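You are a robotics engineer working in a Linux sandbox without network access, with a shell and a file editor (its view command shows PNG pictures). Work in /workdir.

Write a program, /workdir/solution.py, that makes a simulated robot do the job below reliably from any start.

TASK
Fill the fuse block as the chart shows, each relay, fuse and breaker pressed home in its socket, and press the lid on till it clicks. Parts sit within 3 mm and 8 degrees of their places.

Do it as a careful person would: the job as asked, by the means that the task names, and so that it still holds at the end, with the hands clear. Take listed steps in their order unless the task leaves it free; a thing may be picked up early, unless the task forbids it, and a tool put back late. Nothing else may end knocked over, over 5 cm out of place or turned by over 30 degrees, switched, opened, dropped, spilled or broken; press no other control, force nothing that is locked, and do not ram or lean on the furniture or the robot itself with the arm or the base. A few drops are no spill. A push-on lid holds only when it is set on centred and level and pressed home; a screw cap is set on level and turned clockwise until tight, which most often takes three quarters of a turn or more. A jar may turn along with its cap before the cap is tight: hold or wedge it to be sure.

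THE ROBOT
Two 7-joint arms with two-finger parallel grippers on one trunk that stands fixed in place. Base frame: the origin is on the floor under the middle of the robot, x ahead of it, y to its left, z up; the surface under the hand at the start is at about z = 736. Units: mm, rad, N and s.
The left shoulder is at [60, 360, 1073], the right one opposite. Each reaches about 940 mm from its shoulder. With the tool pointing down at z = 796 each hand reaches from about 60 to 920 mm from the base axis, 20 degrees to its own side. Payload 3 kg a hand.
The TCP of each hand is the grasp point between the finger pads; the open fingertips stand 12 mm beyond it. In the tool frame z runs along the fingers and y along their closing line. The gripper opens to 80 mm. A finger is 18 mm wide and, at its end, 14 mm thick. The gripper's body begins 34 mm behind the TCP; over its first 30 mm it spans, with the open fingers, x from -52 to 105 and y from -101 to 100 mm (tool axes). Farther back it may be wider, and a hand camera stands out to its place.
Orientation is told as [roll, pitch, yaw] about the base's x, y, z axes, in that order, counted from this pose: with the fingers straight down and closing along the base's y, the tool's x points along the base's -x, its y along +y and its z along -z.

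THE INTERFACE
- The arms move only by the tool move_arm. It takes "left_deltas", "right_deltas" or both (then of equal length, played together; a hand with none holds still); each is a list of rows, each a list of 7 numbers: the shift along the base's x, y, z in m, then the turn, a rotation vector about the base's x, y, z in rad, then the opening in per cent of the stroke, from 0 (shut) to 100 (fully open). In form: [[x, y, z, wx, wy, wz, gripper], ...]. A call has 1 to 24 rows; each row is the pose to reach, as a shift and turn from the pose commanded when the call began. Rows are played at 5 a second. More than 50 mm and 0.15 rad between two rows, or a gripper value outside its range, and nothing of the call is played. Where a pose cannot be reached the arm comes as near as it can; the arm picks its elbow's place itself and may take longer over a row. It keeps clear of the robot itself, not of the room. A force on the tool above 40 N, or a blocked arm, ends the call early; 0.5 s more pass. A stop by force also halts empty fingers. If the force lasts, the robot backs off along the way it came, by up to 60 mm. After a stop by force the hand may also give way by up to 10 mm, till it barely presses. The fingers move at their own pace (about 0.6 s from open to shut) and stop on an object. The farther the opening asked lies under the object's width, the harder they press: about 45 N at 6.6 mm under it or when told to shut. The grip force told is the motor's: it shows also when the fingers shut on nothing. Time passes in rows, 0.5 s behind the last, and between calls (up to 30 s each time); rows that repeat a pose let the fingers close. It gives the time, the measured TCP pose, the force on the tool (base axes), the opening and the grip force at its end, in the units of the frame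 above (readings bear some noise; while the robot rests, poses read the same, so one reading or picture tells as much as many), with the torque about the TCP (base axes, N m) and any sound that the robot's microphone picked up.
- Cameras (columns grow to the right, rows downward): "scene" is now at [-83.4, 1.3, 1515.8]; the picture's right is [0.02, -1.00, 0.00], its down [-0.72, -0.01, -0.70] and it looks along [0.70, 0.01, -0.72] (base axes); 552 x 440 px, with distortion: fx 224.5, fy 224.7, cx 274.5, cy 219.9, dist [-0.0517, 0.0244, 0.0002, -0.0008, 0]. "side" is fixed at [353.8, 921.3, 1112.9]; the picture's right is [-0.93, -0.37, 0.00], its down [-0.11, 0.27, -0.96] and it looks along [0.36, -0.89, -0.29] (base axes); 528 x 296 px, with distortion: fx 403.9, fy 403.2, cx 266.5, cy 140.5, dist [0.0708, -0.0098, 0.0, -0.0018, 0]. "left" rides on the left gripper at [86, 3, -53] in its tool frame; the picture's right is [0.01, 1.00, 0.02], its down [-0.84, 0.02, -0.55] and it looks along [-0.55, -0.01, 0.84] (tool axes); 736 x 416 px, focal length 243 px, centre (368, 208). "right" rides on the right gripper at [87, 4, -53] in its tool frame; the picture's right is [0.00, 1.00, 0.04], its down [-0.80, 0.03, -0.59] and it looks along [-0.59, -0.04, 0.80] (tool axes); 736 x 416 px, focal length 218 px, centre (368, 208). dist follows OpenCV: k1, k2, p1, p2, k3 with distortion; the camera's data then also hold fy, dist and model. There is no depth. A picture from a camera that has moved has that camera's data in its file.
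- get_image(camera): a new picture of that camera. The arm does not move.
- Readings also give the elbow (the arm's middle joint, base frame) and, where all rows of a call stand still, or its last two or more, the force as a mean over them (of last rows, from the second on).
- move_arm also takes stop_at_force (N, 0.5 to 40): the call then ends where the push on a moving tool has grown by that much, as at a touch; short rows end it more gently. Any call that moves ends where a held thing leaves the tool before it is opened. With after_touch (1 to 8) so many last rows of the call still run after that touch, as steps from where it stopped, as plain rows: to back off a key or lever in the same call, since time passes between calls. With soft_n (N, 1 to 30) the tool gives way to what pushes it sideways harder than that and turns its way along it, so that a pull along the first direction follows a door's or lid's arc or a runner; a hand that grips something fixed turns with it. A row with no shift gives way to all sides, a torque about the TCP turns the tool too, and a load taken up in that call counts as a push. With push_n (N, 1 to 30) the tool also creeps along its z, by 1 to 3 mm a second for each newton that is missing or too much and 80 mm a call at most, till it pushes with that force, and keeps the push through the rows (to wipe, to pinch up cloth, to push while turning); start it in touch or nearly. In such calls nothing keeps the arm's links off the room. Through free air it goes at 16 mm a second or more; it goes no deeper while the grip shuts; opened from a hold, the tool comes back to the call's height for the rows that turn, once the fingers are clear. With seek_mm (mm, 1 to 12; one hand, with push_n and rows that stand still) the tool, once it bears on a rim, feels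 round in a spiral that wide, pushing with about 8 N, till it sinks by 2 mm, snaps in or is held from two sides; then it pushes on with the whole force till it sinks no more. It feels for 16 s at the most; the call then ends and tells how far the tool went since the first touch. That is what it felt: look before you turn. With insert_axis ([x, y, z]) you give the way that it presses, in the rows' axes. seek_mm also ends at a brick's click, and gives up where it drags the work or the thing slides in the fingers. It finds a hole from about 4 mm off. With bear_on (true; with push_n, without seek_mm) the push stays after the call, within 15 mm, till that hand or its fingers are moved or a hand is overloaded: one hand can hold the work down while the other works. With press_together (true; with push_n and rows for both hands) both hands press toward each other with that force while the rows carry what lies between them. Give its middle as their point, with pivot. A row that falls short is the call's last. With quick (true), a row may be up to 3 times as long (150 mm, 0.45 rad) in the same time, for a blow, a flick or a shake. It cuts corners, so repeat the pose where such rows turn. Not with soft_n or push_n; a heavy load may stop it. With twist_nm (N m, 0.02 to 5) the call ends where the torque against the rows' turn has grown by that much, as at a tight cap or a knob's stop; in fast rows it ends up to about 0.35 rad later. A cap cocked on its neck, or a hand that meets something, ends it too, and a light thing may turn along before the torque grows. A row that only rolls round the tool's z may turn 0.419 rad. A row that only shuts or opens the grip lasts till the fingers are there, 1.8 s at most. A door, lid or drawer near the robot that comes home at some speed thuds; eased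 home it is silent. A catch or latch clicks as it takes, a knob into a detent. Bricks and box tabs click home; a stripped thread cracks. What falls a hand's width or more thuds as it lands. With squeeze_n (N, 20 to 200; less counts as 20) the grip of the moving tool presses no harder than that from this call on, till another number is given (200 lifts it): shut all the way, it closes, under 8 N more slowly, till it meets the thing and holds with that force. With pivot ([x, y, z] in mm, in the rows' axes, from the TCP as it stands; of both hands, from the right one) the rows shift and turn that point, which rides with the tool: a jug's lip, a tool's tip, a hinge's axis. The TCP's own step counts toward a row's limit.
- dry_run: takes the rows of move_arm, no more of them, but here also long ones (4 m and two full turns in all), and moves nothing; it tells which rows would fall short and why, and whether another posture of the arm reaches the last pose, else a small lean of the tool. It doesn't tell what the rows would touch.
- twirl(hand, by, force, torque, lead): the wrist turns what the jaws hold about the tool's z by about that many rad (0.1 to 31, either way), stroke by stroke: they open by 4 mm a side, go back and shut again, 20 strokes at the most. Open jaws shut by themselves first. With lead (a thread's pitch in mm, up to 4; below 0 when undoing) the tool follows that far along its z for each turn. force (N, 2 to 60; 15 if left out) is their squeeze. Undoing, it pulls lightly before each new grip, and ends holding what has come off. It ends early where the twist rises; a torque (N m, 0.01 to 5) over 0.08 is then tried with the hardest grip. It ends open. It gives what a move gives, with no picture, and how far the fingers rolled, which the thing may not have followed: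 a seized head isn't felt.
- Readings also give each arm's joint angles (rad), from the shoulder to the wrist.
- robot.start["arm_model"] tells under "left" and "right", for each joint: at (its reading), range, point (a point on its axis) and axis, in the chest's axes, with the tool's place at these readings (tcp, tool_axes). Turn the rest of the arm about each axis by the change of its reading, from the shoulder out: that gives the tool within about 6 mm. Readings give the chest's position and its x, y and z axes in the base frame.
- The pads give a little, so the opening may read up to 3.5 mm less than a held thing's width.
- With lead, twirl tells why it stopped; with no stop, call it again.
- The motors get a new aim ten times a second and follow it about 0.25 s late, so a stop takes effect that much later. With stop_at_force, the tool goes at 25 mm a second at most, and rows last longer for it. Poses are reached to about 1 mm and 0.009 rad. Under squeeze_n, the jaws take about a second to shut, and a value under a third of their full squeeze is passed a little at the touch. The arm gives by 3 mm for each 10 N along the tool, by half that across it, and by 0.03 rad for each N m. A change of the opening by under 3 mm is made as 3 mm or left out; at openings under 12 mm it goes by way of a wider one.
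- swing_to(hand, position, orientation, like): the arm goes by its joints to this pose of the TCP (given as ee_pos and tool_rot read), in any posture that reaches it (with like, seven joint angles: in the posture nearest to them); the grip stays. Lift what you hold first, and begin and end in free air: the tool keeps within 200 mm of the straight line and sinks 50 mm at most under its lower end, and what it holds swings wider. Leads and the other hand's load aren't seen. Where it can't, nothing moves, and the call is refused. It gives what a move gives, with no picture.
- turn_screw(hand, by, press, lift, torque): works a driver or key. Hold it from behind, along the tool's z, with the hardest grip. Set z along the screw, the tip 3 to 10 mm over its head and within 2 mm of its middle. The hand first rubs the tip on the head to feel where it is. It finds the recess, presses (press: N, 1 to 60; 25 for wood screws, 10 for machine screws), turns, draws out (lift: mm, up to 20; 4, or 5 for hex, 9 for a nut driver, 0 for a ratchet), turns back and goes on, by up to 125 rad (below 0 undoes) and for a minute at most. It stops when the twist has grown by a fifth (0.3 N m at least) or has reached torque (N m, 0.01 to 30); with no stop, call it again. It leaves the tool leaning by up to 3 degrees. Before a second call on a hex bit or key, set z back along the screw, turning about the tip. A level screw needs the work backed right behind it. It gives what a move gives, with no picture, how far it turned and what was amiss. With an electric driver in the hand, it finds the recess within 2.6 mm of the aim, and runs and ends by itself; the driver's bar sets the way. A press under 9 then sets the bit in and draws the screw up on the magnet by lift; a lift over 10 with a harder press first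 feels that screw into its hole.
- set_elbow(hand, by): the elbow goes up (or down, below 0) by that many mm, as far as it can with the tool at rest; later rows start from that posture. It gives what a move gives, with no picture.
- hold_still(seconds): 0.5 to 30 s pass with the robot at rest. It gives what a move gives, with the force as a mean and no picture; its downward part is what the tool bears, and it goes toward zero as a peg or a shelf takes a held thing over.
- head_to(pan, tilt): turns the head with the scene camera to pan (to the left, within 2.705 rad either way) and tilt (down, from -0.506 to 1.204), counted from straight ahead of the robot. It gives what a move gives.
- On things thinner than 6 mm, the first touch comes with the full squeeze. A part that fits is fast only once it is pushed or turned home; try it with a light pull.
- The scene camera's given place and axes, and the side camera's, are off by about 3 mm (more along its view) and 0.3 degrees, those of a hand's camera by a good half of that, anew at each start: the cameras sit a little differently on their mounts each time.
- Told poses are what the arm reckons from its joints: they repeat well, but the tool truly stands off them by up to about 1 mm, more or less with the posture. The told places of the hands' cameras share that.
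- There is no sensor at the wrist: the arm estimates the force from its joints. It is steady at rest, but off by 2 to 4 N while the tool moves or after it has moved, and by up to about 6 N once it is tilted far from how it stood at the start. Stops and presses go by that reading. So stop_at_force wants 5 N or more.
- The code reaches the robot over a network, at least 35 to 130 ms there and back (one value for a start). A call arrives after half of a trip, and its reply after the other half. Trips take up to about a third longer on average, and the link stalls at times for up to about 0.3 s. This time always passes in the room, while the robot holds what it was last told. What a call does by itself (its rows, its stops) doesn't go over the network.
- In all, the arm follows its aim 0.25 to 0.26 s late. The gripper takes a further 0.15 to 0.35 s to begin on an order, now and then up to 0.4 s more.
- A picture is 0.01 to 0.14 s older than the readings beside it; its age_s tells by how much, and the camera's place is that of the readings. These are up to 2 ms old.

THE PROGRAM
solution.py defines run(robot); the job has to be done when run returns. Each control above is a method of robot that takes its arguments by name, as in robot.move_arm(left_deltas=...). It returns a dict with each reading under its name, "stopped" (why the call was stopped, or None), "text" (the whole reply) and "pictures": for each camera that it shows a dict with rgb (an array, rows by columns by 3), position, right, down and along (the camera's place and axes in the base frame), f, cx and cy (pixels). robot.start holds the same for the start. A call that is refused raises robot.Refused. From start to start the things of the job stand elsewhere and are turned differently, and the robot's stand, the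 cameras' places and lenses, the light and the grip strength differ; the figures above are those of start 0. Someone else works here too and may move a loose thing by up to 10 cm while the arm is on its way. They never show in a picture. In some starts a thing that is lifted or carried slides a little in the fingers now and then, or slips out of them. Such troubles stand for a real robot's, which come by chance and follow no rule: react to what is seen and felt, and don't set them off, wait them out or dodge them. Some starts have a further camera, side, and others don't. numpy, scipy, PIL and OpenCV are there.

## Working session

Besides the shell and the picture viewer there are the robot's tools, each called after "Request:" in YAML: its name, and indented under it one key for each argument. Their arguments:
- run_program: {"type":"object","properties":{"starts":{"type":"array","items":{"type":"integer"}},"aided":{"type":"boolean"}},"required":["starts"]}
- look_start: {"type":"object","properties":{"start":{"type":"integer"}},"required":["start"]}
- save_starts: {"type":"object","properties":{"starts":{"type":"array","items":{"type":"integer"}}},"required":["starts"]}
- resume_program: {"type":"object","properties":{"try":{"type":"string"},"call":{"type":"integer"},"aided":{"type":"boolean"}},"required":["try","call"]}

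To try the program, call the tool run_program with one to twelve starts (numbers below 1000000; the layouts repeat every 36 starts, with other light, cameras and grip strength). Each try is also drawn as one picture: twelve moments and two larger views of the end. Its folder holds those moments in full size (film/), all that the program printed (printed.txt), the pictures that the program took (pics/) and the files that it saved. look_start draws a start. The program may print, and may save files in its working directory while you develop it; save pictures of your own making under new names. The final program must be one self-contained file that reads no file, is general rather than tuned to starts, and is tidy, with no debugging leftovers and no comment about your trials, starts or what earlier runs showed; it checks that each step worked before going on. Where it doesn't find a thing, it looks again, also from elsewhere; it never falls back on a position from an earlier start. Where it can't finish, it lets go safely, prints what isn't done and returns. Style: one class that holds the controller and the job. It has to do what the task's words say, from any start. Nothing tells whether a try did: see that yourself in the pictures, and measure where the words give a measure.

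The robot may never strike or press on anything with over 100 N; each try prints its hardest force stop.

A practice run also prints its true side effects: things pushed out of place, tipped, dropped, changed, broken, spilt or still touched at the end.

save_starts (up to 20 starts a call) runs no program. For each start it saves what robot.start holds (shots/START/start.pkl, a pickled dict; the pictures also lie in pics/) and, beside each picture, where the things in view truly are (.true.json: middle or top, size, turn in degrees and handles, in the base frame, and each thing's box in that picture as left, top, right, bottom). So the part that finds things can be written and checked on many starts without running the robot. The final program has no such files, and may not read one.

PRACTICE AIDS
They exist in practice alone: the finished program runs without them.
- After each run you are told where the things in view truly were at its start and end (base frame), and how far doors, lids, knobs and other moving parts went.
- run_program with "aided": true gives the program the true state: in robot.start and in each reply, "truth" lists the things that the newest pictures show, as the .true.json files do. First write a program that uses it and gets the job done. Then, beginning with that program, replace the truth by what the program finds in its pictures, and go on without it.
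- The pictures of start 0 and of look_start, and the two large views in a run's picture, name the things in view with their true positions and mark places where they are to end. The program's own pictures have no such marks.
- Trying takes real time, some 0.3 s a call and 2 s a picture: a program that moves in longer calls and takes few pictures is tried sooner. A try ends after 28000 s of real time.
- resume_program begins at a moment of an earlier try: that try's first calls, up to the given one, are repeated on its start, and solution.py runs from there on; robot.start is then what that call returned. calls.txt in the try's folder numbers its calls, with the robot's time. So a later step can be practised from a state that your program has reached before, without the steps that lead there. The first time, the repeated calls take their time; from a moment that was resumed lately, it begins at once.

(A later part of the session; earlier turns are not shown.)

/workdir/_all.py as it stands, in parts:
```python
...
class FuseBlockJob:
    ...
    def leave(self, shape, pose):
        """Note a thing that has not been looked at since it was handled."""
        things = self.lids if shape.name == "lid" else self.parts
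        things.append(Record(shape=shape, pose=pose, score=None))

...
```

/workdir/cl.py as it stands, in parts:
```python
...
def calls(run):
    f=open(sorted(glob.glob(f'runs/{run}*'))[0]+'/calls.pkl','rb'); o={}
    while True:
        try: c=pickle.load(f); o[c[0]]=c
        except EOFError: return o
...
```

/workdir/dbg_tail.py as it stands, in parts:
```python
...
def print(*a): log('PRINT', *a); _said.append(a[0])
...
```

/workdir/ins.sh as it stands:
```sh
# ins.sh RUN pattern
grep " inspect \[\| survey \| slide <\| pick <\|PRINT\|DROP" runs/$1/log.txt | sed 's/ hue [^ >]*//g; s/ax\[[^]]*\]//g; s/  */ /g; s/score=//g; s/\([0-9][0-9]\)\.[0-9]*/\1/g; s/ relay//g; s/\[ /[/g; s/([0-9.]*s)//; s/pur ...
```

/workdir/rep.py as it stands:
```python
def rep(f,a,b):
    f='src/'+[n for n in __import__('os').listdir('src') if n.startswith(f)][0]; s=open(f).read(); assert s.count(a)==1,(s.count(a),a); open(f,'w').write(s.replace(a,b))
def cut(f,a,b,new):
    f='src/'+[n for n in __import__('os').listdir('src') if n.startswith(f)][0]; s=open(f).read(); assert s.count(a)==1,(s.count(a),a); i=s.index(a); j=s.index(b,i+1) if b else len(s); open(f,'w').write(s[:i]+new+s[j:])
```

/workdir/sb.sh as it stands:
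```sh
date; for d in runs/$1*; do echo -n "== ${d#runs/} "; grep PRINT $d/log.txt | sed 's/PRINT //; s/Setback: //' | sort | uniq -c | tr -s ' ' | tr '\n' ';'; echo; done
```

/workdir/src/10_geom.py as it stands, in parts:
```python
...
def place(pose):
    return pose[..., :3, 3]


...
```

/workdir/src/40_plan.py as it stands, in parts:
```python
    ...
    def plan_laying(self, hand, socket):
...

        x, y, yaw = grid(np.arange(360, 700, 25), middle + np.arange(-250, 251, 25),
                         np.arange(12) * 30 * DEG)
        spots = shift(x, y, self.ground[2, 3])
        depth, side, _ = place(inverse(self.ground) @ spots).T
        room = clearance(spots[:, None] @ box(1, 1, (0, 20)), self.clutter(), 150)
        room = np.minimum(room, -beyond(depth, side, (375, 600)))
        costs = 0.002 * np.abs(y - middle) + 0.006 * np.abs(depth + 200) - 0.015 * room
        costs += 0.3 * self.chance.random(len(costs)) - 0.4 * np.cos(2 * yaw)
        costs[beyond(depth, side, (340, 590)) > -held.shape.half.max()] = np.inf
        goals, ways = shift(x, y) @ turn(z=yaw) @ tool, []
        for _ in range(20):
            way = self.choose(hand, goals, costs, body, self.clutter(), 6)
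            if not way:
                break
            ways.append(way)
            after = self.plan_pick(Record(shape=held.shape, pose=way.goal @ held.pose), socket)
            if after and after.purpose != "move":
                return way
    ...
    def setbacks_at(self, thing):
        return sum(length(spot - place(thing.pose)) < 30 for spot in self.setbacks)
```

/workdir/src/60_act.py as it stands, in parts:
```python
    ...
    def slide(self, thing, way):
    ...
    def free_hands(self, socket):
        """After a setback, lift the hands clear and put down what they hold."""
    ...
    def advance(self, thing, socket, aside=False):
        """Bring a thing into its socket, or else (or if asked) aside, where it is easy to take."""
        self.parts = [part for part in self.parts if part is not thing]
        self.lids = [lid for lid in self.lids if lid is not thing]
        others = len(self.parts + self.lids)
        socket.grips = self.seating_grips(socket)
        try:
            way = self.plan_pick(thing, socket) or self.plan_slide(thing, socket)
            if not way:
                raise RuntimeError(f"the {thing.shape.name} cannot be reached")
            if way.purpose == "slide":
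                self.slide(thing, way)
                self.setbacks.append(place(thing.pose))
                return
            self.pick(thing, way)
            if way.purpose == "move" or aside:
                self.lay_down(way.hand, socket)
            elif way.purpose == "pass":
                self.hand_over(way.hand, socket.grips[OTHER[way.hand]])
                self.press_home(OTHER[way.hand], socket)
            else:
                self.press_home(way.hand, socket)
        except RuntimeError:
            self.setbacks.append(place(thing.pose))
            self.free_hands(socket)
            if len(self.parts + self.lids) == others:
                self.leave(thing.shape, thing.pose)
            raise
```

Request:
run_program:
  starts: [360,397,434,471,509,546,583]
  aided: false

```text
start 360: the program ran to its end; ended at 1399 s after 721 calls; force stops 0; side effects: none; picture: runs/029_start360/film.png
truly, at the start (base frame, mm): large relay middle [849.0, 274.0, 751.0], turned 176.0 degrees; large relay middle [568.0, 115.0, 751.0], turned -56.0 degrees; large relay middle [770.0, 231.0, 751.0], turned 131.0 degrees; small relay middle [699.0, 441.0, 744.0], turned 116.0 degrees; small relay middle [739.0, 359.0, 744.0], turned -18.0 degrees; small relay middle [466.0, 185.0, 744.0], turned 85.0 degrees; small relay middle [782.0, 147.0, 744.0], turned 6.0 degrees; red fuse middle [865.0, -140.0, 740.0], turned -23.0 degrees; green fuse middle [867.0, -44.0, 740.0], turned -108.0 degrees; blue fuse middle [711.0, -232.0, 740.0], turned 82.0 degrees; circuit breaker middle [737.0, -300.0, 742.0], turned 92.0 degrees; yellow fuse middle [737.0, -347.0, 740.0], turned 24.0 degrees; orange fuse middle [819.0, -212.0, 740.0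], turned 112.0 degrees; green fuse middle [503.0, -218.0, 740.0], turned 0.0 degrees; circuit breaker middle [556.0, -29.0, 742.0], turned -178.0 degrees; fuse block lid middle [866.0, -378.0, 766.0], turned 63.0 degrees
truly, at the end (base frame, mm): large relay middle [700.0, 81.0, 788.0], turned 88.0 degrees; large relay middle [654.0, 82.0, 788.0], turned 88.0 degrees; large relay middle [746.0, 79.0, 788.0], turned -92.0 degrees; small relay middle [650.0, 32.0, 789.0], turned 88.0 degrees; small relay middle [683.0, 31.0, 789.0], turned 88.0 degrees; small relay middle [715.0, 30.0, 789.0], turned 88.0 degrees; small relay middle [747.0, 29.0, 788.0], turned 88.0 degrees; red fuse middle [745.0, -27.0, 785.0], turned 88.0 degrees; green fuse middle [713.0, -26.0, 785.0], turned 88.0 degrees; blue fuse middle [680.0, -26.0, 785.0], turned 88.0 degrees; circuit breaker middle [646.0, -75.0, 788.0], turned 88.0 degrees; yellow fuse middle [744.0, -78.0, 785.0], turned 88.0 degrees; orange fuse middle [711.0, -77.0, 785.0], turned 88.0 degrees; green fuse middle [679.0, -75.0, 785.0], turned 88.0 degrees; circuit breaker middle [648.0, -24.0, 788.0], turned 88.0 degrees; fuse block lid middle [698.0, 3.0, 800.0], turned 88.0 degrees
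0 setbacks; The block is filled and its lid is on.

start 397: the program ran to its end; ended at 1646 s after 779 calls; force stops 0; side effects: none; picture: runs/029_start397/film.png
truly, at the start (base frame, mm): large relay middle [496.0, 104.0, 757.0], turned -158.0 degrees; large relay middle [754.0, 279.0, 757.0], turned -110.0 degrees; large relay middle [700.0, 219.0, 757.0], turned 103.0 degrees; small relay middle [757.0, 174.0, 750.0], turned 133.0 degrees; small relay middle [581.0, 428.0, 750.0], turned 126.0 degrees; small relay middle [752.0, 111.0, 750.0], turned 33.0 degrees; small relay middle [812.0, 26.0, 750.0], turned 62.0 degrees; red fuse middle [495.0, -383.0, 746.0], turned 97.0 degrees; green fuse middle [506.0, -104.0, 746.0], turned -178.0 degrees; blue fuse middle [802.0, -41.0, 746.0], turned 48.0 degrees; circuit breaker middle [483.0, 25.0, 748.0], turned -57.0 degrees; yellow fuse middle [369.0, -199.0, 746.0], turned 8.0 degrees; orange fuse middle [738.0, -110.0, 746.0], turned 98.0 degrees; green fuse middle [436.0, -166.0, 746.0], turned 16.0 degrees; circuit breaker middle [391.0, -44.0, 748.0], turned -114.0 degrees; fuse block lid middle [707.0, -269.0, 772.0], turned -105.0 degrees
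truly, at the end (base frame, mm): large relay middle [589.0, 106.0, 794.0], turned -95.0 degrees; large relay middle [636.0, 102.0, 794.0], turned 85.0 degrees; large relay middle [682.0, 99.0, 795.0], turned 85.0 degrees; small relay middle [648.0, 51.0, 796.0], turned 85.0 degrees; small relay middle [583.0, 56.0, 795.0], turned 86.0 degrees; small relay middle [680.0, 48.0, 795.0], turned 86.0 degrees; small relay middle [615.0, 53.0, 795.0], turned 86.0 degrees; red fuse middle [676.0, -9.0, 791.0], turned 85.0 degrees; green fuse middle [643.0, -7.0, 791.0], turned 85.0 degrees; blue fuse middle [611.0, -4.0, 792.0], turned 85.0 degrees; circuit breaker middle [574.0, -52.0, 795.0], turned 85.0 degrees; yellow fuse middle [672.0, -59.0, 792.0], turned 85.0 degrees; orange fuse middle [639.0, -57.0, 791.0], turned 85.0 degrees; green fuse middle [607.0, -54.0, 792.0], turned 85.0 degrees; circuit breaker middle [578.0, -1.0, 795.0], turned 85.0 degrees; fuse block lid middle [629.0, 24.0, 807.0], turned -95.0 degrees
0 setbacks; The block is filled and its lid is on.

start 434: the program ran to its end; ended at 2399 s after 1179 calls; force stops 2, the hardest at 40 N; side effects: none; picture: runs/029_start434/film.png
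truly, at the start (base frame, mm): large relay middle [855.0, -164.0, 746.0], turned -38.0 degrees; large relay middle [820.0, -87.0, 746.0], turned 10.0 degrees; large relay middle [849.0, -244.0, 746.0], turned -111.0 degrees; small relay middle [600.0, 50.0, 739.0], turned 110.0 degrees; small relay middle [800.0, 154.0, 739.0], turned 161.0 degrees; small relay middle [576.0, -150.0, 739.0], turned 107.0 degrees; small relay middle [436.0, -125.0, 739.0], turned 82.0 degrees; red fuse middle [515.0, -296.0, 735.0], turned -45.0 degrees; green fuse middle [504.0, -472.0, 735.0], turned 83.0 degrees; blue fuse middle [569.0, -226.0, 735.0], turned 31.0 degrees; circuit breaker middle [481.0, -540.0, 737.0], turned -7.0 degrees; yellow fuse middle [608.0, -364.0, 735.0], turned -99.0 degrees; orange fuse middle [806.0, -389.0, 735.0], turned 150.0 degrees; green fuse middle [699.0, -382.0, 735.0], turned -2.0 degrees; circuit breaker middle [451.0, -246.0, 737.0], turned 152.0 degrees; fuse block lid middle [796.0, -607.0, 761.0], turned 90.0 degrees
truly, at the end (base frame, mm): large relay middle [697.0, -166.0, 783.0], turned 76.0 degrees; large relay middle [652.0, -155.0, 784.0], turned -104.0 degrees; large relay middle [743.0, -177.0, 783.0], turned -104.0 degrees; small relay middle [669.0, -211.0, 784.0], turned -104.0 degrees; small relay middle [701.0, -219.0, 784.0], turned 76.0 degrees; small relay middle [733.0, -227.0, 784.0], turned 76.0 degrees; small relay middle [637.0, -203.0, 784.0], turned -104.0 degrees; red fuse middle [719.0, -283.0, 781.0], turned 76.0 degrees; green fuse middle [643.0, -316.0, 781.0], turned 76.0 degrees; blue fuse middle [655.0, -267.0, 781.0], turned 76.0 degrees; circuit breaker middle [611.0, -308.0, 784.0], turned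 76.0 degrees; yellow fuse middle [707.0, -332.0, 781.0], turned 76.0 degrees; orange fuse middle [675.0, -324.0, 781.0], turned 76.0 degrees; green fuse middle [687.0, -275.0, 781.0], turned 76.0 degrees; circuit breaker middle [623.0, -259.0, 784.0], turned 76.0 degrees; fuse block lid middle [678.0, -242.0, 796.0], turned 76.0 degrees
7 setbacks; The block is filled and its lid is on.

start 471: the program ran to its end; ended at 1563 s after 809 calls; force stops 0; side effects: none; picture: runs/029_start471/film.png
truly, at the start (base frame, mm): large relay middle [490.0, 155.0, 763.0], turned -107.0 degrees; large relay middle [503.0, 22.0, 763.0], turned -165.0 degrees; large relay middle [519.0, 335.0, 763.0], turned 63.0 degrees; small relay middle [661.0, 452.0, 756.0], turned -64.0 degrees; small relay middle [748.0, 64.0, 756.0], turned -177.0 degrees; small relay middle [745.0, 128.0, 756.0], turned -113.0 degrees; small relay middle [822.0, -52.0, 756.0], turned -28.0 degrees; red fuse middle [722.0, -255.0, 752.0], turned -174.0 degrees; green fuse middle [723.0, -149.0, 752.0], turned 85.0 degrees; blue fuse middle [656.0, -384.0, 752.0], turned -9.0 degrees; circuit breaker middle [753.0, -17.0, 754.0], turned -35.0 degrees; yellow fuse middle [812.0, -183.0, 752.0], turned -85.0 degrees; orange fuse middle [668.0, -255.0, 752.0], turned -38.0 degrees; green fuse middle [787.0, -313.0, 752.0], turned 2.0 degrees; circuit breaker middle [632.0, -152.0, 759.0], turned 176.0 degrees; fuse block lid middle [367.0, -149.0, 778.0], turned 69.0 degrees
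truly, at the end (base frame, mm): large relay middle [587.0, 78.0, 801.0], turned 85.0 degrees; large relay middle [681.0, 71.0, 801.0], turned -95.0 degrees; large relay middle [634.0, 75.0, 801.0], turned -95.0 degrees; small relay middle [613.0, 25.0, 801.0], turned 85.0 degrees; small relay middle [581.0, 28.0, 801.0], turned 86.0 degrees; small relay middle [679.0, 20.0, 801.0], turned 85.0 degrees; small relay middle [646.0, 22.0, 801.0], turned 85.0 degrees; red fuse middle [675.0, -38.0, 798.0], turned 85.0 degrees; blue fuse middle [609.0, -33.0, 798.0], turned 85.0 degrees; circuit breaker middle [576.0, -30.0, 801.0], turned 85.0 degrees; yellow fuse middle [671.0, -89.0, 798.0], turned 85.0 degrees; orange fuse middle [638.0, -86.0, 799.0], turned 85.0 degrees; green fuse middle [605.0, -84.0, 798.0], turned 85.0 degrees; circuit breaker middle [572.0, -81.0, 801.0], turned 85.0 degrees; fuse block lid middle [628.0, -4.0, 814.0], turned 85.0 degrees
1 setbacks; The block is filled and its lid is on.

start 509: the program ran to its end; ended at 1487 s after 812 calls; force stops 0; side effects: none; picture: runs/029_start509/film.png
truly, at the start (base frame, mm): large relay middle [632.0, 268.0, 744.0], turned -49.0 degrees; large relay middle [813.0, 213.0, 744.0], turned -23.0 degrees; large relay middle [539.0, 96.0, 744.0], turned 78.0 degrees; small relay middle [580.0, 2.0, 738.0], turned 26.0 degrees; small relay middle [897.0, 257.0, 738.0], turned -120.0 degrees; small relay middle [835.0, 97.0, 738.0], turned 126.0 degrees; small relay middle [588.0, 360.0, 738.0], turned 1.0 degrees; red fuse middle [421.0, -122.0, 735.0], turned 75.0 degrees; green fuse middle [677.0, -480.0, 735.0], turned -38.0 degrees; blue fuse middle [460.0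, -360.0, 735.0], turned -38.0 degrees; circuit breaker middle [543.0, -123.0, 736.0], turned -131.0 degrees; yellow fuse middle [866.0, -102.0, 735.0], turned -161.0 degrees; orange fuse middle [557.0, -193.0, 735.0], turned -50.0 degrees; green fuse middle [568.0, -444.0, 735.0], turned 48.0 degrees; circuit breaker middle [751.0, -205.0, 736.0], turned -135.0 degrees; fuse block lid middle [813.0, -415.0, 758.0], turned 179.0 degrees
truly, at the end (base frame, mm): large relay middle [719.0, 35.0, 778.0], turned 79.0 degrees; large relay middle [760.0, 27.0, 777.0], turned -101.0 degrees; large relay middle [679.0, 43.0, 779.0], turned 79.0 degrees; small relay middle [725.0, -12.0, 778.0], turned 79.0 degrees; small relay middle [697.0, -6.0, 778.0], turned 79.0 degrees; small relay middle [754.0, -17.0, 778.0], turned 79.0 degrees; small relay middle [668.0, -1.0, 778.0], turned 79.0 degrees; red fuse middle [744.0, -67.0, 775.0], turned 79.0 degrees; green fuse middle [678.0, -101.0, 775.0], turned 79.0 degrees; blue fuse middle [687.0, -56.0, 775.0], turned 79.0 degrees; circuit breaker middle [649.0, -95.0, 778.0], turned 79.0 degrees; yellow fuse middle [735.0, -112.0, 775.0], turned 79.0 degrees; orange fuse middle [707.0, -106.0, 776.0], turned 79.0 degrees; green fuse middle [715.0, -62.0, 775.0], turned 79.0 degrees; circuit breaker middle [658.0, -51.0, 778.0], turned 79.0 degrees; fuse block lid middle [706.0, -33.0, 789.0], turned -101.0 degrees
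0 setbacks; The block is filled and its lid is on.

start 546: the program ran to its end; ended at 1456 s after 715 calls; force stops 0; side effects: none; picture: runs/029_start546/film.png
truly, at the start (base frame, mm): large relay middle [600.0, 400.0, 758.0], turned -23.0 degrees; large relay middle [400.0, 96.0, 758.0], turned 36.0 degrees; large relay middle [619.0, 180.0, 758.0], turned 75.0 degrees; small relay middle [462.0, 111.0, 752.0], turned 162.0 degrees; small relay middle [736.0, 19.0, 752.0], turned 167.0 degrees; small relay middle [417.0, -5.0, 752.0], turned 80.0 degrees; small relay middle [747.0, -84.0, 752.0], turned -86.0 degrees; red fuse middle [740.0, -33.0, 748.0], turned -88.0 degrees; green fuse middle [645.0, -437.0, 748.0], turned -55.0 degrees; blue fuse middle [694.0, -107.0, 748.0], turned 15.0 degrees; circuit breaker middle [444.0, -136.0, 750.0], turned -162.0 degrees; yellow fuse middle [380.0, -376.0, 748.0], turned -152.0 degrees; orange fuse middle [444.0, -442.0, 748.0], turned -73.0 degrees; green fuse middle [518.0, -172.0, 748.0], turned -150.0 degrees; circuit breaker middle [410.0, -208.0, 750.0], turned 64.0 degrees; fuse block lid middle [688.0, -253.0, 772.0], turned 87.0 degrees
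truly, at the end (base frame, mm): large relay middle [528.0, 44.0, 794.0], turned -89.0 degrees; large relay middle [571.0, 44.0, 794.0], turned 91.0 degrees; large relay middle [615.0, 45.0, 793.0], turned -89.0 degrees; small relay middle [587.0, -3.0, 794.0], turned 91.0 degrees; small relay middle [526.0, -4.0, 794.0], turned 91.0 degrees; small relay middle [556.0, -4.0, 794.0], turned 91.0 degrees; small relay middle [617.0, -3.0, 794.0], turned 91.0 degrees; red fuse middle [618.0, -56.0, 791.0], turned 91.0 degrees; blue fuse middle [557.0, -57.0, 791.0], turned 91.0 degrees; circuit breaker middle [526.0, -57.0, 794.0], turned 91.0 degrees; yellow fuse middle [619.0, -104.0, 791.0], turned 91.0 degrees; orange fuse middle [588.0, -104.0, 791.0], turned 91.0 degrees; circuit breaker middle [527.0, -105.0, 794.0], turned 91.0 degrees; fuse block lid middle [572.0, -29.0, 805.0], turned 91.0 degrees
0 setbacks; The block is filled and its lid is on.

start 583: the program ran to its end; ended at 1762 s after 928 calls; force stops 0; side effects: none; picture: runs/029_start583/film.png
truly, at the start (base frame, mm): large relay middle [483.0, 105.0, 751.0], turned -110.0 degrees; large relay middle [714.0, 268.0, 751.0], turned 173.0 degrees; large relay middle [571.0, 8.0, 751.0], turned -135.0 degrees; small relay middle [787.0, 287.0, 744.0], turned 132.0 degrees; small relay middle [571.0, 138.0, 744.0], turned -67.0 degrees; small relay middle [553.0, 213.0, 744.0], turned -80.0 degrees; small relay middle [834.0, 235.0, 744.0], turned 121.0 degrees; red fuse middle [851.0, 118.0, 740.0], turned -178.0 degrees; green fuse middle [584.0, -295.0, 740.0], turned -152.0 degrees; blue fuse middle [875.0, 21.0, 740.0], turned -90.0 degrees; circuit breaker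 middle [776.0, -313.0, 742.0], turned 34.0 degrees; yellow fuse middle [831.0, -60.0, 740.0], turned -33.0 degrees; orange fuse middle [759.0, -55.0, 740.0], turned -6.0 degrees; green fuse middle [765.0, -115.0, 740.0], turned -13.0 degrees; circuit breaker middle [679.0, -17.0, 742.0], turned -79.0 degrees; fuse block lid middle [903.0, -295.0, 766.0], turned 91.0 degrees
truly, at the end (base frame, mm): large relay middle [624.0, 187.0, 789.0], turned -79.0 degrees; large relay middle [670.0, 195.0, 789.0], turned -79.0 degrees; small relay middle [728.0, 155.0, 790.0], turned 101.0 degrees; small relay middle [663.0, 142.0, 789.0], turned 101.0 degrees; small relay middle [630.0, 136.0, 790.0], turned 101.0 degrees; small relay middle [695.0, 148.0, 789.0], turned 101.0 degrees; red fuse middle [739.0, 98.0, 786.0], turned 101.0 degrees; green fuse middle [706.0, 92.0, 786.0], turned -79.0 degrees; blue fuse middle [674.0, 86.0, 786.0], turned 101.0 degrees; circuit breaker middle [651.0, 29.0, 789.0], turned 101.0 degrees; yellow fuse middle [748.0, 48.0, 787.0], turned 101.0 degrees; orange fuse middle [716.0, 41.0, 786.0], turned 101.0 degrees; green fuse middle [683.0, 35.0, 786.0], turned 101.0 degrees; circuit breaker middle [641.0, 80.0, 789.0], turned 101.0 degrees; fuse block lid middle [684.0, 118.0, 801.0], turned 101.0 degrees
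2 setbacks; The block is filled and its lid is on.
```

```bash
cd /workdir && bash sb.sh 029; grep -v "push \|attempt\|^ *$\|in hand\|inspect \|RAISED" runs/029_start434/log.txt | grep -B7 -A1 "PRINT Setback\|above 40\|passed" | sed 's/ hue [^ >]*//g; s/  */ /g; s/ax\[0.0, 0.0, 1.0\]//g' | cut -c1-200 | head -90
```

```text
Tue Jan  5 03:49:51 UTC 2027
== 029_start360  1 The block is filled and its lid is on.;
== 029_start397  1 The block is filled and its lid is on.;
== 029_start434  1 The block is filled and its lid is on.; 1 the fuse slipped out of the right hand.; 3 the large relay slipped out of the left hand.; 1 the large relay slipped out of the right hand.; 2 the small relay slipped out of the left hand.;
== 029_start471  1 The block is filled and its lid is on.; 1 the left hand did not get hold of the fuse.;
== 029_start509  1 The block is filled and its lid is on.;
== 029_start546  1 The block is filled and its lid is on.;
== 029_start583  1 The block is filled and its lid is on.; 1 the fuse slipped out of the right hand.; 1 the right hand did not get the large relay from the other.;
 574 #229 take right <> [ 813.2 -304.7 746.4] 29.30 -> True 29.7 (0.0s)
 579 #232 lay_down right <large relay [ 742.5 -177.3 789.5] >
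 603 #244 advance <large relay [560.6 199.3 746.4] ax[-1.0, 0.0, 0.0] score=0.74> <large relay [ 742.5 -177.3 789.5] >
 603 #244 pick <large relay [560.6 199.3 746.4] ax[-1.0, 0.0, 0.0] score=0.74> <left [569.3 199.3 746.4] z[-0.17, 0.0, -0.98] purpose=pass width=29.30 play=13>
 612 #247 take left <> [560.6 199.3 746.4] 29.30 -> True 29.8 (0.0s)
 616 #250 hand_over left [4]
 #252 move_arm {'stopped': 'stopped in row 1 (left hand): the held thing left the tool', 'heard': 'thud'}
PRINT Setback: the large relay slipped out of the left hand.
 628 #257 advance <large relay [568.5 -9.6 746.4] ax[0.47, 0.88, 0.0] score=0.74> <large relay [ 742.5 -177.3 789.5] >
--
 803 #342 take right <> [ 822.3 -266.8 746.4] 29.30 -> True 29.7 (0.0s)
 808 #345 lay_down right <large relay [ 697.2 -165.8 789.5] >
 830 #356 advance <large relay [813.6 -88.1 746.4] ax[-0.99, -0.16, 0.0] score=0.73> <large relay [ 697.2 -165.8 789.5] >
 830 #356 pick <large relay [813.6 -88.1 746.4] ax[-0.99, -0.16, 0.0] score=0.73> <right [806.7 -89.2 746.4] z[-0.0, 0.0, -1.0] purpose=move width=29.30 play=13>
 838 #359 take right <> [813.6 -88.1 746.4] 29.30 -> True 29.8 (0.0s)
 842 #362 lay_down right <large relay [ 697.2 -165.8 789.5] >
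 #363 move_arm {'stopped': 'stopped in row 8 (right hand): the held thing left the tool'}
PRINT Setback: the large relay slipped out of the right hand.
 864 #376 advance <breaker [ 453.1 -240.4 737.3] ax[0.47, 0.88, -0.02] score=0.78> <breaker [ 622.7 -258.7 790.3] >
--
 #472 snap at [-2.3, -3.4, 14.1]
 1049 #470 bear_down right -> True [ 642.6 -316. 796.1] (0.0s)
 1059 #479 advance <large relay [459.3 -86.6 746.4] ax[-0.63, 0.77, 0.0] score=0.71> <large relay [ 697.2 -165.8 789.5] >
 1059 #479 pick <large relay [459.3 -86.6 746.4] ax[-0.63, 0.77, 0.0] score=0.71> <left [467.4 -96.4 746.4] z[-0.11, 0.13, -0.98] purpose=pass width=29.30 play=13>
 1072 #483 take left <> [459.3 -86.6 746.4] 29.30 -> True 29.8 (0.0s)
 1077 #486 hand_over left [4]
 #488 swing_to {'stopped': 'stopped (left hand): the held thing left the tool', 'heard': 'thud', 'stopped (left hand)': 'the held thing left the tool'}
PRINT Setback: the large relay slipped out of the left hand.
 1098 #502 advance <large relay [634. 18.2 746.4] ax[0.3, -0.95, 0.0] score=0.60> <large relay [ 697.2 -165.8 789.5] >
 1098 #502 slide <large relay [634. 18.2 746.4] ax[0.3, -0.95, 0.0] score=0.60> <left [634.6 18. 773.1] z[0.01, -0.01, -1.0] slide[-94.5 -56.3 0. ] purpose=slide>
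 1129 #514 advance <large relay [540.8 -37.2 746.4] ax[0.33, -0.95, 0.0] score=0.72> <large relay [ 697.2 -165.8 789.5] >
 1129 #514 pick <large relay [540.8 -37.2 746.4] ax[0.33, -0.95, 0.0] score=0.72> <left [538. -29. 746.4] z[0.06, -0.16, -0.98] purpose=pass width=29.30 play=13>
 1139 #518 take left <> [540.8 -37.2 746.4] 29.30 -> True 29.8 (0.0s)
 1144 #521 hand_over left [4]
 #522 move_arm {'heard': 'thud'}
 #523 move_arm {'stopped': 'stopped in row 1 (left hand): the held thing left the tool'}
PRINT Setback: the large relay slipped out of the left hand.
 1148 #527 advance <small relay [609.2 57. 739.5] ax[0.92, 0.4, 0.0] score=0.83> <small relay [ 700.6 -219.3 789.5] >
 1148 #527 pick <small relay [609.2 57. 739.5] ax[0.92, 0.4, 0.0] score=0.83> <left [596.4 51.4 746.4] z[0.16, 0.07, -0.98] purpose=pass width=23.90 play=13>
 1157 #530 take left <> [609.2 57. 739.5] 23.90 -> True 23.6 (0.0s)
 1162 #533 hand_over left [4]
 #535 swing_to {'stopped': 'stopped (left hand): the held thing left the tool', 'heard': 'thud', 'stopped (left hand)': 'the held thing left the tool'}
PRINT Setback: the small relay slipped out of the left hand.
 1178 #542 advance <small relay [ 427.4 -138.4 739.5] ax[1.0, -0.07, 0.0] score=0.73> <small relay [ 700.6 -219.3 789.5] >
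 1178 #542 pick <small relay [ 427.4 -138.4 739.5] ax[1.0, -0.07, 0.0] score=0.73> <left [ 413.6 -137.3 746.4] z[0.17, -0.01, -0.98] purpose=pass width=23.90 play=13>
 1188 #546 take left <> [ 427.4 -138.4 739.5] 23.90 -> True 23.2 (0.0s)
 #549 move_arm {'stopped': 'stopped in row 5 (left hand): the held thing left the tool'}
PRINT Setback: the small relay slipped out of the left hand.
 1201 #555 advance <breaker [ 480.3 -546.5 737.3] ax[-0.12, -0.99, -0.02] score=0.82> <breaker [ 610.2 -308.1 790.3] >
--
 1499 #716 take right <> [510.5 -99.8 735.7] 30.80 -> True 30.6 (0.0s)
 1503 #719 lay_down right <fuse [ 674. -324.3 787.8] >
 1519 #730 advance <fuse [ 509.7 -100.2 735.7] ax[-1.0, 0.02, 0.05] score=0.88> <fuse [ 674. -324.3 787.8] >
 1519 #730 pick <fuse [ 509.7 -100.2 735.7] ax[-1.0, 0.02, 0.05] score=0.88> <right [ 510.2 -100.2 745.5] z[-0.05, 0.0, -1.0] purpose=move width=30.80 play=13>
 1525 #733 take right <> [ 509.7 -100.2 735.7] 30.80 -> True 30.6 (0.0s)
 1530 #736 lay_down right <fuse [ 674. -324.3 787.8] >
 #739 move_arm {'stopped': 'stopped in row 4 (right hand): the held thing left the tool', 'heard': 'thud'}
PRINT Setback: the fuse slipped out of the right hand.
 1544 #745 advance <fuse [564.3 58.8 735.7] ax[-1.0, 0.06, 0.05] score=0.89> <fuse [ 674. -324.3 787.8] >
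```

```bash
cd /workdir && grep -n " pick <\| slide <" runs/029_start434/log.txt | sed 's/ hue [^ >]*//g; s/  */ /g; s/score=[0-9.]*//; s/play=.*//' | cut -c1-170 | sed -n '22,60p'; grep -n "stopped" runs/029_start434/log.txt | grep -v "held thing\|as much as was asked" | cut -c1-250
```

```text
335: 1178 #542 pick <small relay [ 427.4 -138.4 739.5] ax[1.0, -0.07, 0.0] > <left [ 413.6 -137.3 746.4] z[0.17, -0.01, -0.98] purpose=pass width=23.90 
350: 1201 #555 pick <breaker [ 480.3 -546.5 737.3] ax[-0.12, -0.99, -0.02] > <right [ 481.2 -539.7 745.5] z[0.0, 0.02, -1.0] purpose=move width=29.90 
358: 1238 #573 pick <breaker [560.3 100.6 737.3] ax[1.0, -0.01, -0.02] > <left [549.4 100.7 746.6] z[0.16, -0.0, -0.99] purpose=pass width=29.90 
375: 1305 #607 pick <small relay [801.9 159.6 739.5] ax[0.33, 0.94, 0.0] > <left [797.3 146.5 746.4] z[0.06, 0.16, -0.98] purpose=pass width=23.90 
395: 1378 #645 pick <fuse [ 797.8 -404.8 735.7] ax[0.51, 0.86, 0.05] > <right [ 796.5 -407. 746.8] z[0.11, 0.19, -0.97] purpose=move width=30.80 
403: 1408 #662 pick <fuse [ 510.5 -100.5 735.7] ax[-0.86, 0.5, 0.05] > <right [ 510.9 -100.7 745.5] z[-0.05, 0.03, -1.0] purpose=move width=30.80 
411: 1435 #679 pick <fuse [509.1 -99.3 735.7] ax[-1.0, -0.0, 0.05] > <right [509.7 -99.3 745.5] z[-0.05, -0.0, -1.0] purpose=move width=30.80 
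419: 1463 #696 pick <fuse [ 510.6 -124.2 735.7] ax[-1.0, -0.01, 0.05] > <right [ 511.2 -124.2 745.5] z[-0.05, -0.0, -1.0] purpose=move width=30.80 
427: 1492 #713 pick <fuse [510.5 -99.8 735.7] ax[-1.0, 0.02, 0.05] > <right [511. -99.8 745.5] z[-0.05, 0.0, -1.0] purpose=move width=30.80 
435: 1519 #730 pick <fuse [ 509.7 -100.2 735.7] ax[-1.0, 0.02, 0.05] > <right [ 510.2 -100.2 745.5] z[-0.05, 0.0, -1.0] purpose=move width=30.80 
451: 1544 #745 pick <fuse [564.3 58.8 735.7] ax[-1.0, 0.06, 0.05] > <left [576.5 58. 747.6] z[-0.39, 0.02, -0.92] purpose=move width=30.80 
464: 1584 #770 pick <small relay [631.4 113.2 744.9] ax[0.0, 0.0, -1.0] > <left [631.5 115.8 748. ] z[-0.03, -0.64, -0.77] purpose=move width=15.50 
472: 1613 #787 pick <small relay [527.8 50.3 743.7] ax[1.0, 0.02, 0.0] > <left [518.6 50.2 746.4] z[0.17, 0.0, -0.98] purpose=pass width=15.50 
489: 1680 #823 pick <large relay [558.2 200.3 746.4] ax[1.0, 0.01, 0.0] > <left [549.5 200.2 746.4] z[0.17, 0.0, -0.98] purpose=pass width=29.30 
506: 1746 #858 pick <fuse [ 510.6 -101.1 735.7] ax[-1.0, -0.01, 0.05] > <right [ 511.2 -101.1 745.5] z[-0.05, -0.0, -1.0] purpose=move width=30.80 
514: 1776 #876 pick <fuse [509.9 24.7 735.7] ax[-1.0, 0.01, 0.05] > <left [519.4 24.6 746.8] z[-0.22, 0.0, -0.97] purpose=pass width=30.80 
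530: 1832 #906 pick <small relay [ 415.1 -119.1 739.5] ax[-0.78, -0.62, 0.0] > <left [ 425.9 -110.5 746.4] z[-0.14, -0.11, -0.98] purpose=pass width=23.90 
557: 1936 #953 slide <fuse [ 601. -362.6 735.7] ax[-0.99, 0.15, 0.05] > <right [ 607.8 -358.9 753.7] z[0.12, 0.19, -0.97] slide[-145.4 36.9 0. ] purpose=slide>
564: 1967 #965 pick <fuse [ 453.5 -324.9 735.7] ax[-0.99, 0.15, 0.05] > <right [ 454. -325. 745.5] z[-0.05, 0.01, -1.0] purpose=move width=30.80 
572: 2000 #983 pick <fuse [510. 0.8 735.7] ax[-1.0, -0.0, 0.05] > <left [519.5 0.8 746.8] z[-0.22, -0.0, -0.97] purpose=pass width=30.80 
589: 2060 #1017 pick <fuse [ 510.5 -300.2 735.7] ax[-0.71, -0.71, 0.05] > <right [ 509.6 -301.1 746.1] z[0.09, 0.09, -0.99] purpose=move width=30.80 
597: 2092 #1034 pick <fuse [485.3 -74.7 735.7] ax[1.0, 0.0, 0.05] > <left [475.7 -74.8 746.8] z[0.22, 0.0, -0.97] purpose=pass width=30.80 
632: 2260 #1106 pick <large relay [485.6 183.5 744.9] ax[-0.0, -0.0, -1.0] > <left [486.3 181. 748. ] z[-0.19, 0.62, -0.77] purpose=move width=29.30 
640: 2292 #1123 pick <large relay [510.7 -0.9 746.4] ax[-1.0, -0.06, 0.0] > <right [523.3 -0.2 746.4] z[-0.17, -0.01, -0.98] purpose=pass width=29.30 
658: 2364 #1162 pick <lid [ 796.1 -607.1 754.3] ax[0.0, 0.0, 1.0] > <right [ 796.1 -607.1 790.3] z[0.0, 0.0, -1.0] purpose=seat width=14.00 
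```

```bash
cd /workdir && cat > fs.py <<'E'
import cl,sys,glob
for d in sorted(glob.glob(f'runs/{sys.argv[1]}*')):
    C=cl.calls(d[5:])
    for n in C:
        s=C[n][3].get('stopped')
        if s and 'held thing' not in s and 'as much as was asked' not in s:
            print(d[5:],n,C[n][1],s[:150],C[n][3].get('heard'))
            h='left' if 'left_deltas' in C[n][2] else 'right'
            for m in range(n-4,n+2): print('    ',m,C[m][3].get(h+'_ee_pos'),C[m][3].get(h+'_wrist_force'),C[m][3].get('heard'))
E
python fs.py 029
```

```text
029_start434 156 move_arm stopped in row 22 (right hand): the force on the tool passed its limit at 40 N (the readings are from after the stop); the commanded pose is now the m None
     152 [554.0, -214.2, 816.2] [1.1, -1.5, -0.5] None
     153 None None None
     154 [572.7, -231.3, 851.7] [1.1, -1.4, -1.6] None
     155 [571.8, -231.4, 791.6] [-0.1, -0.8, -0.6] None
     156 [573.3, -231.8, 753.0] [0.2, -0.8, -1.2] None
     157 [573.4, -231.9, 752.6] [-0.9, -1.2, 3.2] None
029_start434 191 move_arm stopped in row 3 (right hand): the force on the tool passed its limit at 40 N (the readings are from after the stop); the commanded pose is now the me snap
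     187 [654.3, -267.0, 807.7] [1.6, -0.8, -1.4] None
     188 [654.9, -267.2, 803.2] [0.2, -1.3, 0.3] None
     189 [654.8, -267.2, 803.2] [-1.8, -2.7, 12.3] None
     190 [655.1, -267.4, 802.8] [-4.0, -1.2, 20.1] None
     191 [654.6, -267.2, 798.7] [0.9, -0.8, 1.2] snap
     192 [654.5, -267.3, 798.5] [0.7, -0.5, 0.0] None
```

```bash
cd /workdir && grep -n "#14[0-9] \|#15[0-9] \|#16[0-5] " runs/029_start434/log.txt | sed 's/ hue [^ >]*//g; s/  */ /g' | cut -c1-260; python - <<'E'
import cl
C=cl.calls('029_start434')
for n in (155,156,157,158,159):
    k=C[n][2]; print(n,{a:(b if 'deltas' not in a else (len(b),[round(x,4) for x in b[-1]])) for a,b in k.items()},C[n][3]['right_ee_pos'],C[n][3]['right_wrist_force'],C[n][3]['stopped'])
E
```

```text
78: 362 #141 attempt <fuse [ 692.3 -355.1 792.1] ax[1.0, -0.02, 0.09] score=0.51>
79: 362 #141 inspect [ 692.3 -355.1 792.1] 155 50 -> [] (8.2s)
80: 365 #145 inspect [ 692.3 -355.1 792.1] 260 170 -> [<fuse [ 809.2 -383. 735.7] ax[0.51, 0.86, 0.05] score=0.74>, <fuse [ 572.6 -231.9 735.7] ax[0.51, -0.86, 0.05] score=0.66>, <fuse [ 513.9 -303.1 741.5] ax[-0.75, -0.65, -0.1] score=0.36>] (26.8s)
82: 362 #141 attempt -> True (35.1s)
83: 376 #149 attempt <fuse [ 572.6 -231.9 735.7] ax[0.51, -0.86, 0.05] score=0.66>
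84: 376 #149 inspect [ 572.6 -231.9 735.7] 155 50 -> [<fuse [ 572.3 -232.2 735.7] ax[0.52, -0.85, 0.05] score=0.88>] (1.0s)
86: 408 #153 advance <fuse [ 572.3 -232.2 735.7] ax[0.52, -0.85, 0.05] score=0.88> <fuse [ 654.6 -266.8 787.8] ax[0.0, 0.0, 1.0]>
87: 408 #153 slide <fuse [ 572.3 -232.2 735.7] ax[0.52, -0.85, 0.05] score=0.88> <right [ 572.6 -231.7 751.7] z[0.01, 0.01, -1.0] slide[-48.5 12.3 0. ] purpose=slide>
88: #156 push right 6 -> False [ 573.3 -231.8 753. ]
89: 376 #149 attempt -> True (2.9s)
90: 426 #159 attempt <fuse [ 524.7 -219.6 735.7] ax[0.52, -0.85, 0.05] score=None>
91: 426 #159 inspect [ 524.7 -219.6 735.7] 155 50 -> [<fuse [ 522.7 -218.8 735.7] ax[0.52, -0.85, 0.05] score=0.91>] (0.6s)
93: 430 #163 advance <fuse [ 522.7 -218.8 735.7] ax[0.52, -0.85, 0.05] score=0.91> <fuse [ 654.6 -266.8 787.8] ax[0.0, 0.0, 1.0]>
94: 430 #163 pick <fuse [ 522.7 -218.8 735.7] ax[0.52, -0.85, 0.05] score=0.91> <left [ 517.7 -210.6 746.8] z[0.12, -0.19, -0.97] purpose=pass width=30.80 play=13>
106: 426 #159 attempt -> True (0.9s)
155 {'right_deltas': (5, [-0.0003, -0.0003, -0.0601, 0.0003, 0.0007, 0.002, 0.0])} [571.8, -231.4, 791.6] [-0.1, -0.8, -0.6] None
156 {'right_deltas': (24, [0.0006, -0.0002, -0.0461, -0.0016, 0.001, -0.0, 0.0]), 'stop_at_force': 6} [573.3, -231.8, 753.0] [0.2, -0.8, -1.2] stopped in row 22 (right hand): the force on the tool passed its limit at 40 N (the readings are from after the stop); the commanded pose is now the measured one
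157 {'right_deltas': (1, [0.0, 0.0, -0.002, 0.0, 0.0, 0.0, 0.0])} [573.4, -231.9, 752.6] [-0.9, -1.2, 3.2] None
158 {'right_deltas': (17, [-0.0486, 0.0124, -0.0016, 0.0, -0.0, 0.002, 0.0]), 'stop_at_force': 14} [525.7, -219.2, 752.4] [2.7, -1.9, 6.8] None
159 {'right_deltas': (3, [0.0, 0.0, 0.1, 0.0, 0.0, 0.0, 0.0])} [523.6, -219.6, 848.7] [0.3, -1.0, -1.5] None
```

```bash
cd /workdir && cat > e13.py <<'E'
from rep import *
rep('60','''                self.slide(thing, way)
                self.setbacks.append(place(thing.pose))
''','''                self.slide(thing, way)
''')
rep('60','''            self.setbacks.append(place(thing.pose))
            self.free_hands(socket)
            if len(self.parts + self.lids) == others:
                self.leave(thing.shape, thing.pose)
            raise
''','''            self.free_hands(socket)
            if len(self.parts + self.lids) == others:
                self.leave(thing.shape, thing.pose)
            raise
        finally:
            if not socket.filled:
                self.setbacks.append(place(thing.pose))
''')
rep('40','''        costs += 0.3 * self.chance.random(len(costs)) - 0.4 * np.cos(2 * yaw)
''','''        costs += 0.3 * self.chance.random(len(costs)) - 0.4 * np.cos(2 * yaw)
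        costs += self.setbacks_at(Record(pose=spots))
''')
E
python e13.py; cat t33.py two.sh dr.py | head -80; cat sab_tail.py
```

```text
from dev import *
cases=[('027_start35',(685,75,799)),('027_start3',(634,3,811)),('027_start27',(683,-23,791)),('027_start25',(678,327,801)),('026_start11',(636,16,791)),('026_start13',(712,-116,798)),('026_start15',(625,-100,799)),('026_start17',(717,122,816)),('026_start18',(663,-33,818)),('026_start26',(692,-177,797))]
ims=[]
for run,c in cases[int(sys.argv[1])::2]:
    S=sorted(glob.glob(f'runs/{run}/s*.pkl')); j,_=snap(run,int(S[-1][-8:-4])); c=np.array(c,float); best=[]
    for n in sorted(j.P)[-90:]:
        p=j.C[n][3]['pictures'][j.C[n][2]['camera']]; d=c-p['position']
        if unit(d)@p['along']>0.8 and unit(d)@p['down']<0.12 and length(d)>110: best.append((length(d)/unit(d)[2]**2,n,unit(d)))
    best.sort(key=lambda b:b[0]); ns=[best[0][1]]+[b[1] for b in best if length(b[2]-best[0][2])>0.4][:1]; V=[view(j,n) for n in ns]
    F=sorted(j.find_strays(V,c,40),key=lambda m:-m.score); o=''
    if F:
        m=F[0]; j.parts=[]; s=[s for s in j.sockets if s.shape is m.shape and not s.filled][0]; s.grips=j.seating_grips(s); w=j.plan_pick(m,s); o=w and (w.purpose,w.play)
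        ims.append(np.hstack([crop(v,m.shape,m.pose,110,1.35) for v in V]))
    print(run,[(m.shape.name[0],round(float(m.score),2),round(length(place(m.pose)-c))) for m in F[:3]],o)
pickle.dump(ims,open(f'/tmp/i{sys.argv[1]}','wb'))
(timeout 550 python $1 0 > /tmp/a0 2>&1 & timeout 550 python $1 1 > /tmp/a1 2>&1; wait; sort /tmp/a0 /tmp/a1); python -c "
import pickle,cv2,numpy as np
ims=pickle.load(open('/tmp/i0','rb'))+pickle.load(open('/tmp/i1','rb')); ims+=[ims[0]*0]*(-len(ims)%5)
cv2.imwrite('v/a.png',np.vstack([np.hstack(ims[i:i+5]) for i in range(0,len(ims),5)]))"
from dev import *
def drops(pat='026'):
  for d in sorted(glob.glob(f'runs/{pat}*')):
    run=d[5:]; L=open(d+'/log.txt').read().splitlines()
    for i,l in enumerate(L):
        if l.startswith('DROP'):
            k=next(k for k in range(i,len(L)) if ' attempt <' in L[k] and L[k+1].count(' inspect')); n=int(L[k].split('#')[1].split()[0])
            j,a=snap(run,n); ns=[m for m in sorted(j.P) if m>n][:2]; V=[view(j,m) for m in ns]
            T=[t for m in ns for t in j.C[m][3]['truth'] if 'centre' in t and any(p in t['name'] for p in PARTS) and not any(p in t['name'] for p in('lid','holder','block','chart'))]
            S=[s for s in j.sockets if s.filled]
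            loose={}
            for t in T:
                p=place(inverse(j.block_top())@shift(*t['centre']))
                if beyond(p[0],p[1],(80,110))<0 and p[2]>-10 and min(length(place(s.pose@shift(z=-s.shape.travel/2))-t['centre']) for s in S)>4: loose[t['name']+str(np.round(p/5))]=t
            yield run,n,j,a[0],V,list(loose.values()),L[k+1]
if __name__=='__main__':
  ims=[]
  for run,n,j,e,V,loose,line in drops():
    new=[t for t in loose if e.shape.name in t['name']]
    print(run[4:],n,e.shape.name,[(place(inverse(j.block_top())@shift(*t['centre'])).round().tolist(),t.get('tilt')) for t in new],len(loose))
    for t in new[:1]:
        im=np.hstack([crop(v,None,None,110,1.7,np.array(t['centre'],float)) for v in V]); cv2.putText(im,run[9:]+' '+str(n),(3,14),0,.5,(0,255,255)); ims.append(im)
  ims+=[ims[0]*0]*(-len(ims)%4)
  cv2.imwrite('v/a.png',np.vstack([np.hstack(ims[i:i+4]) for i in range(0,len(ims),4)]))
_enter = FuseBlockJob.enter
_rng = np.random.default_rng(); _count = [0]
def _drop(j, hand, socket, goal):
    filled = [s for s in j.sockets if s.filled]
    if len(filled) >= 6 and socket.shape.name != 'lid' and _count[0] < 3 and _rng.random() < 0.45:
        _count[0] += 1
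        to = place(filled[_rng.integers(len(filled))].pose) - place(socket.pose) + _rng.uniform(-22, 22, 3)
        j.move(hand, shift(*to[:2]) @ j.pose(hand))
        log('DROP', socket.shape.name, place(j.pose(hand)))
        j.move(hand, opening=j.opening(hand) + 8); j.move(hand, opening=0); j.check_grip(hand)
    return _enter(j, hand, socket, goal)
FuseBlockJob.enter = _drop
SURVEYS = SURVEYS[:4]; MOST_STEPS = 62
```

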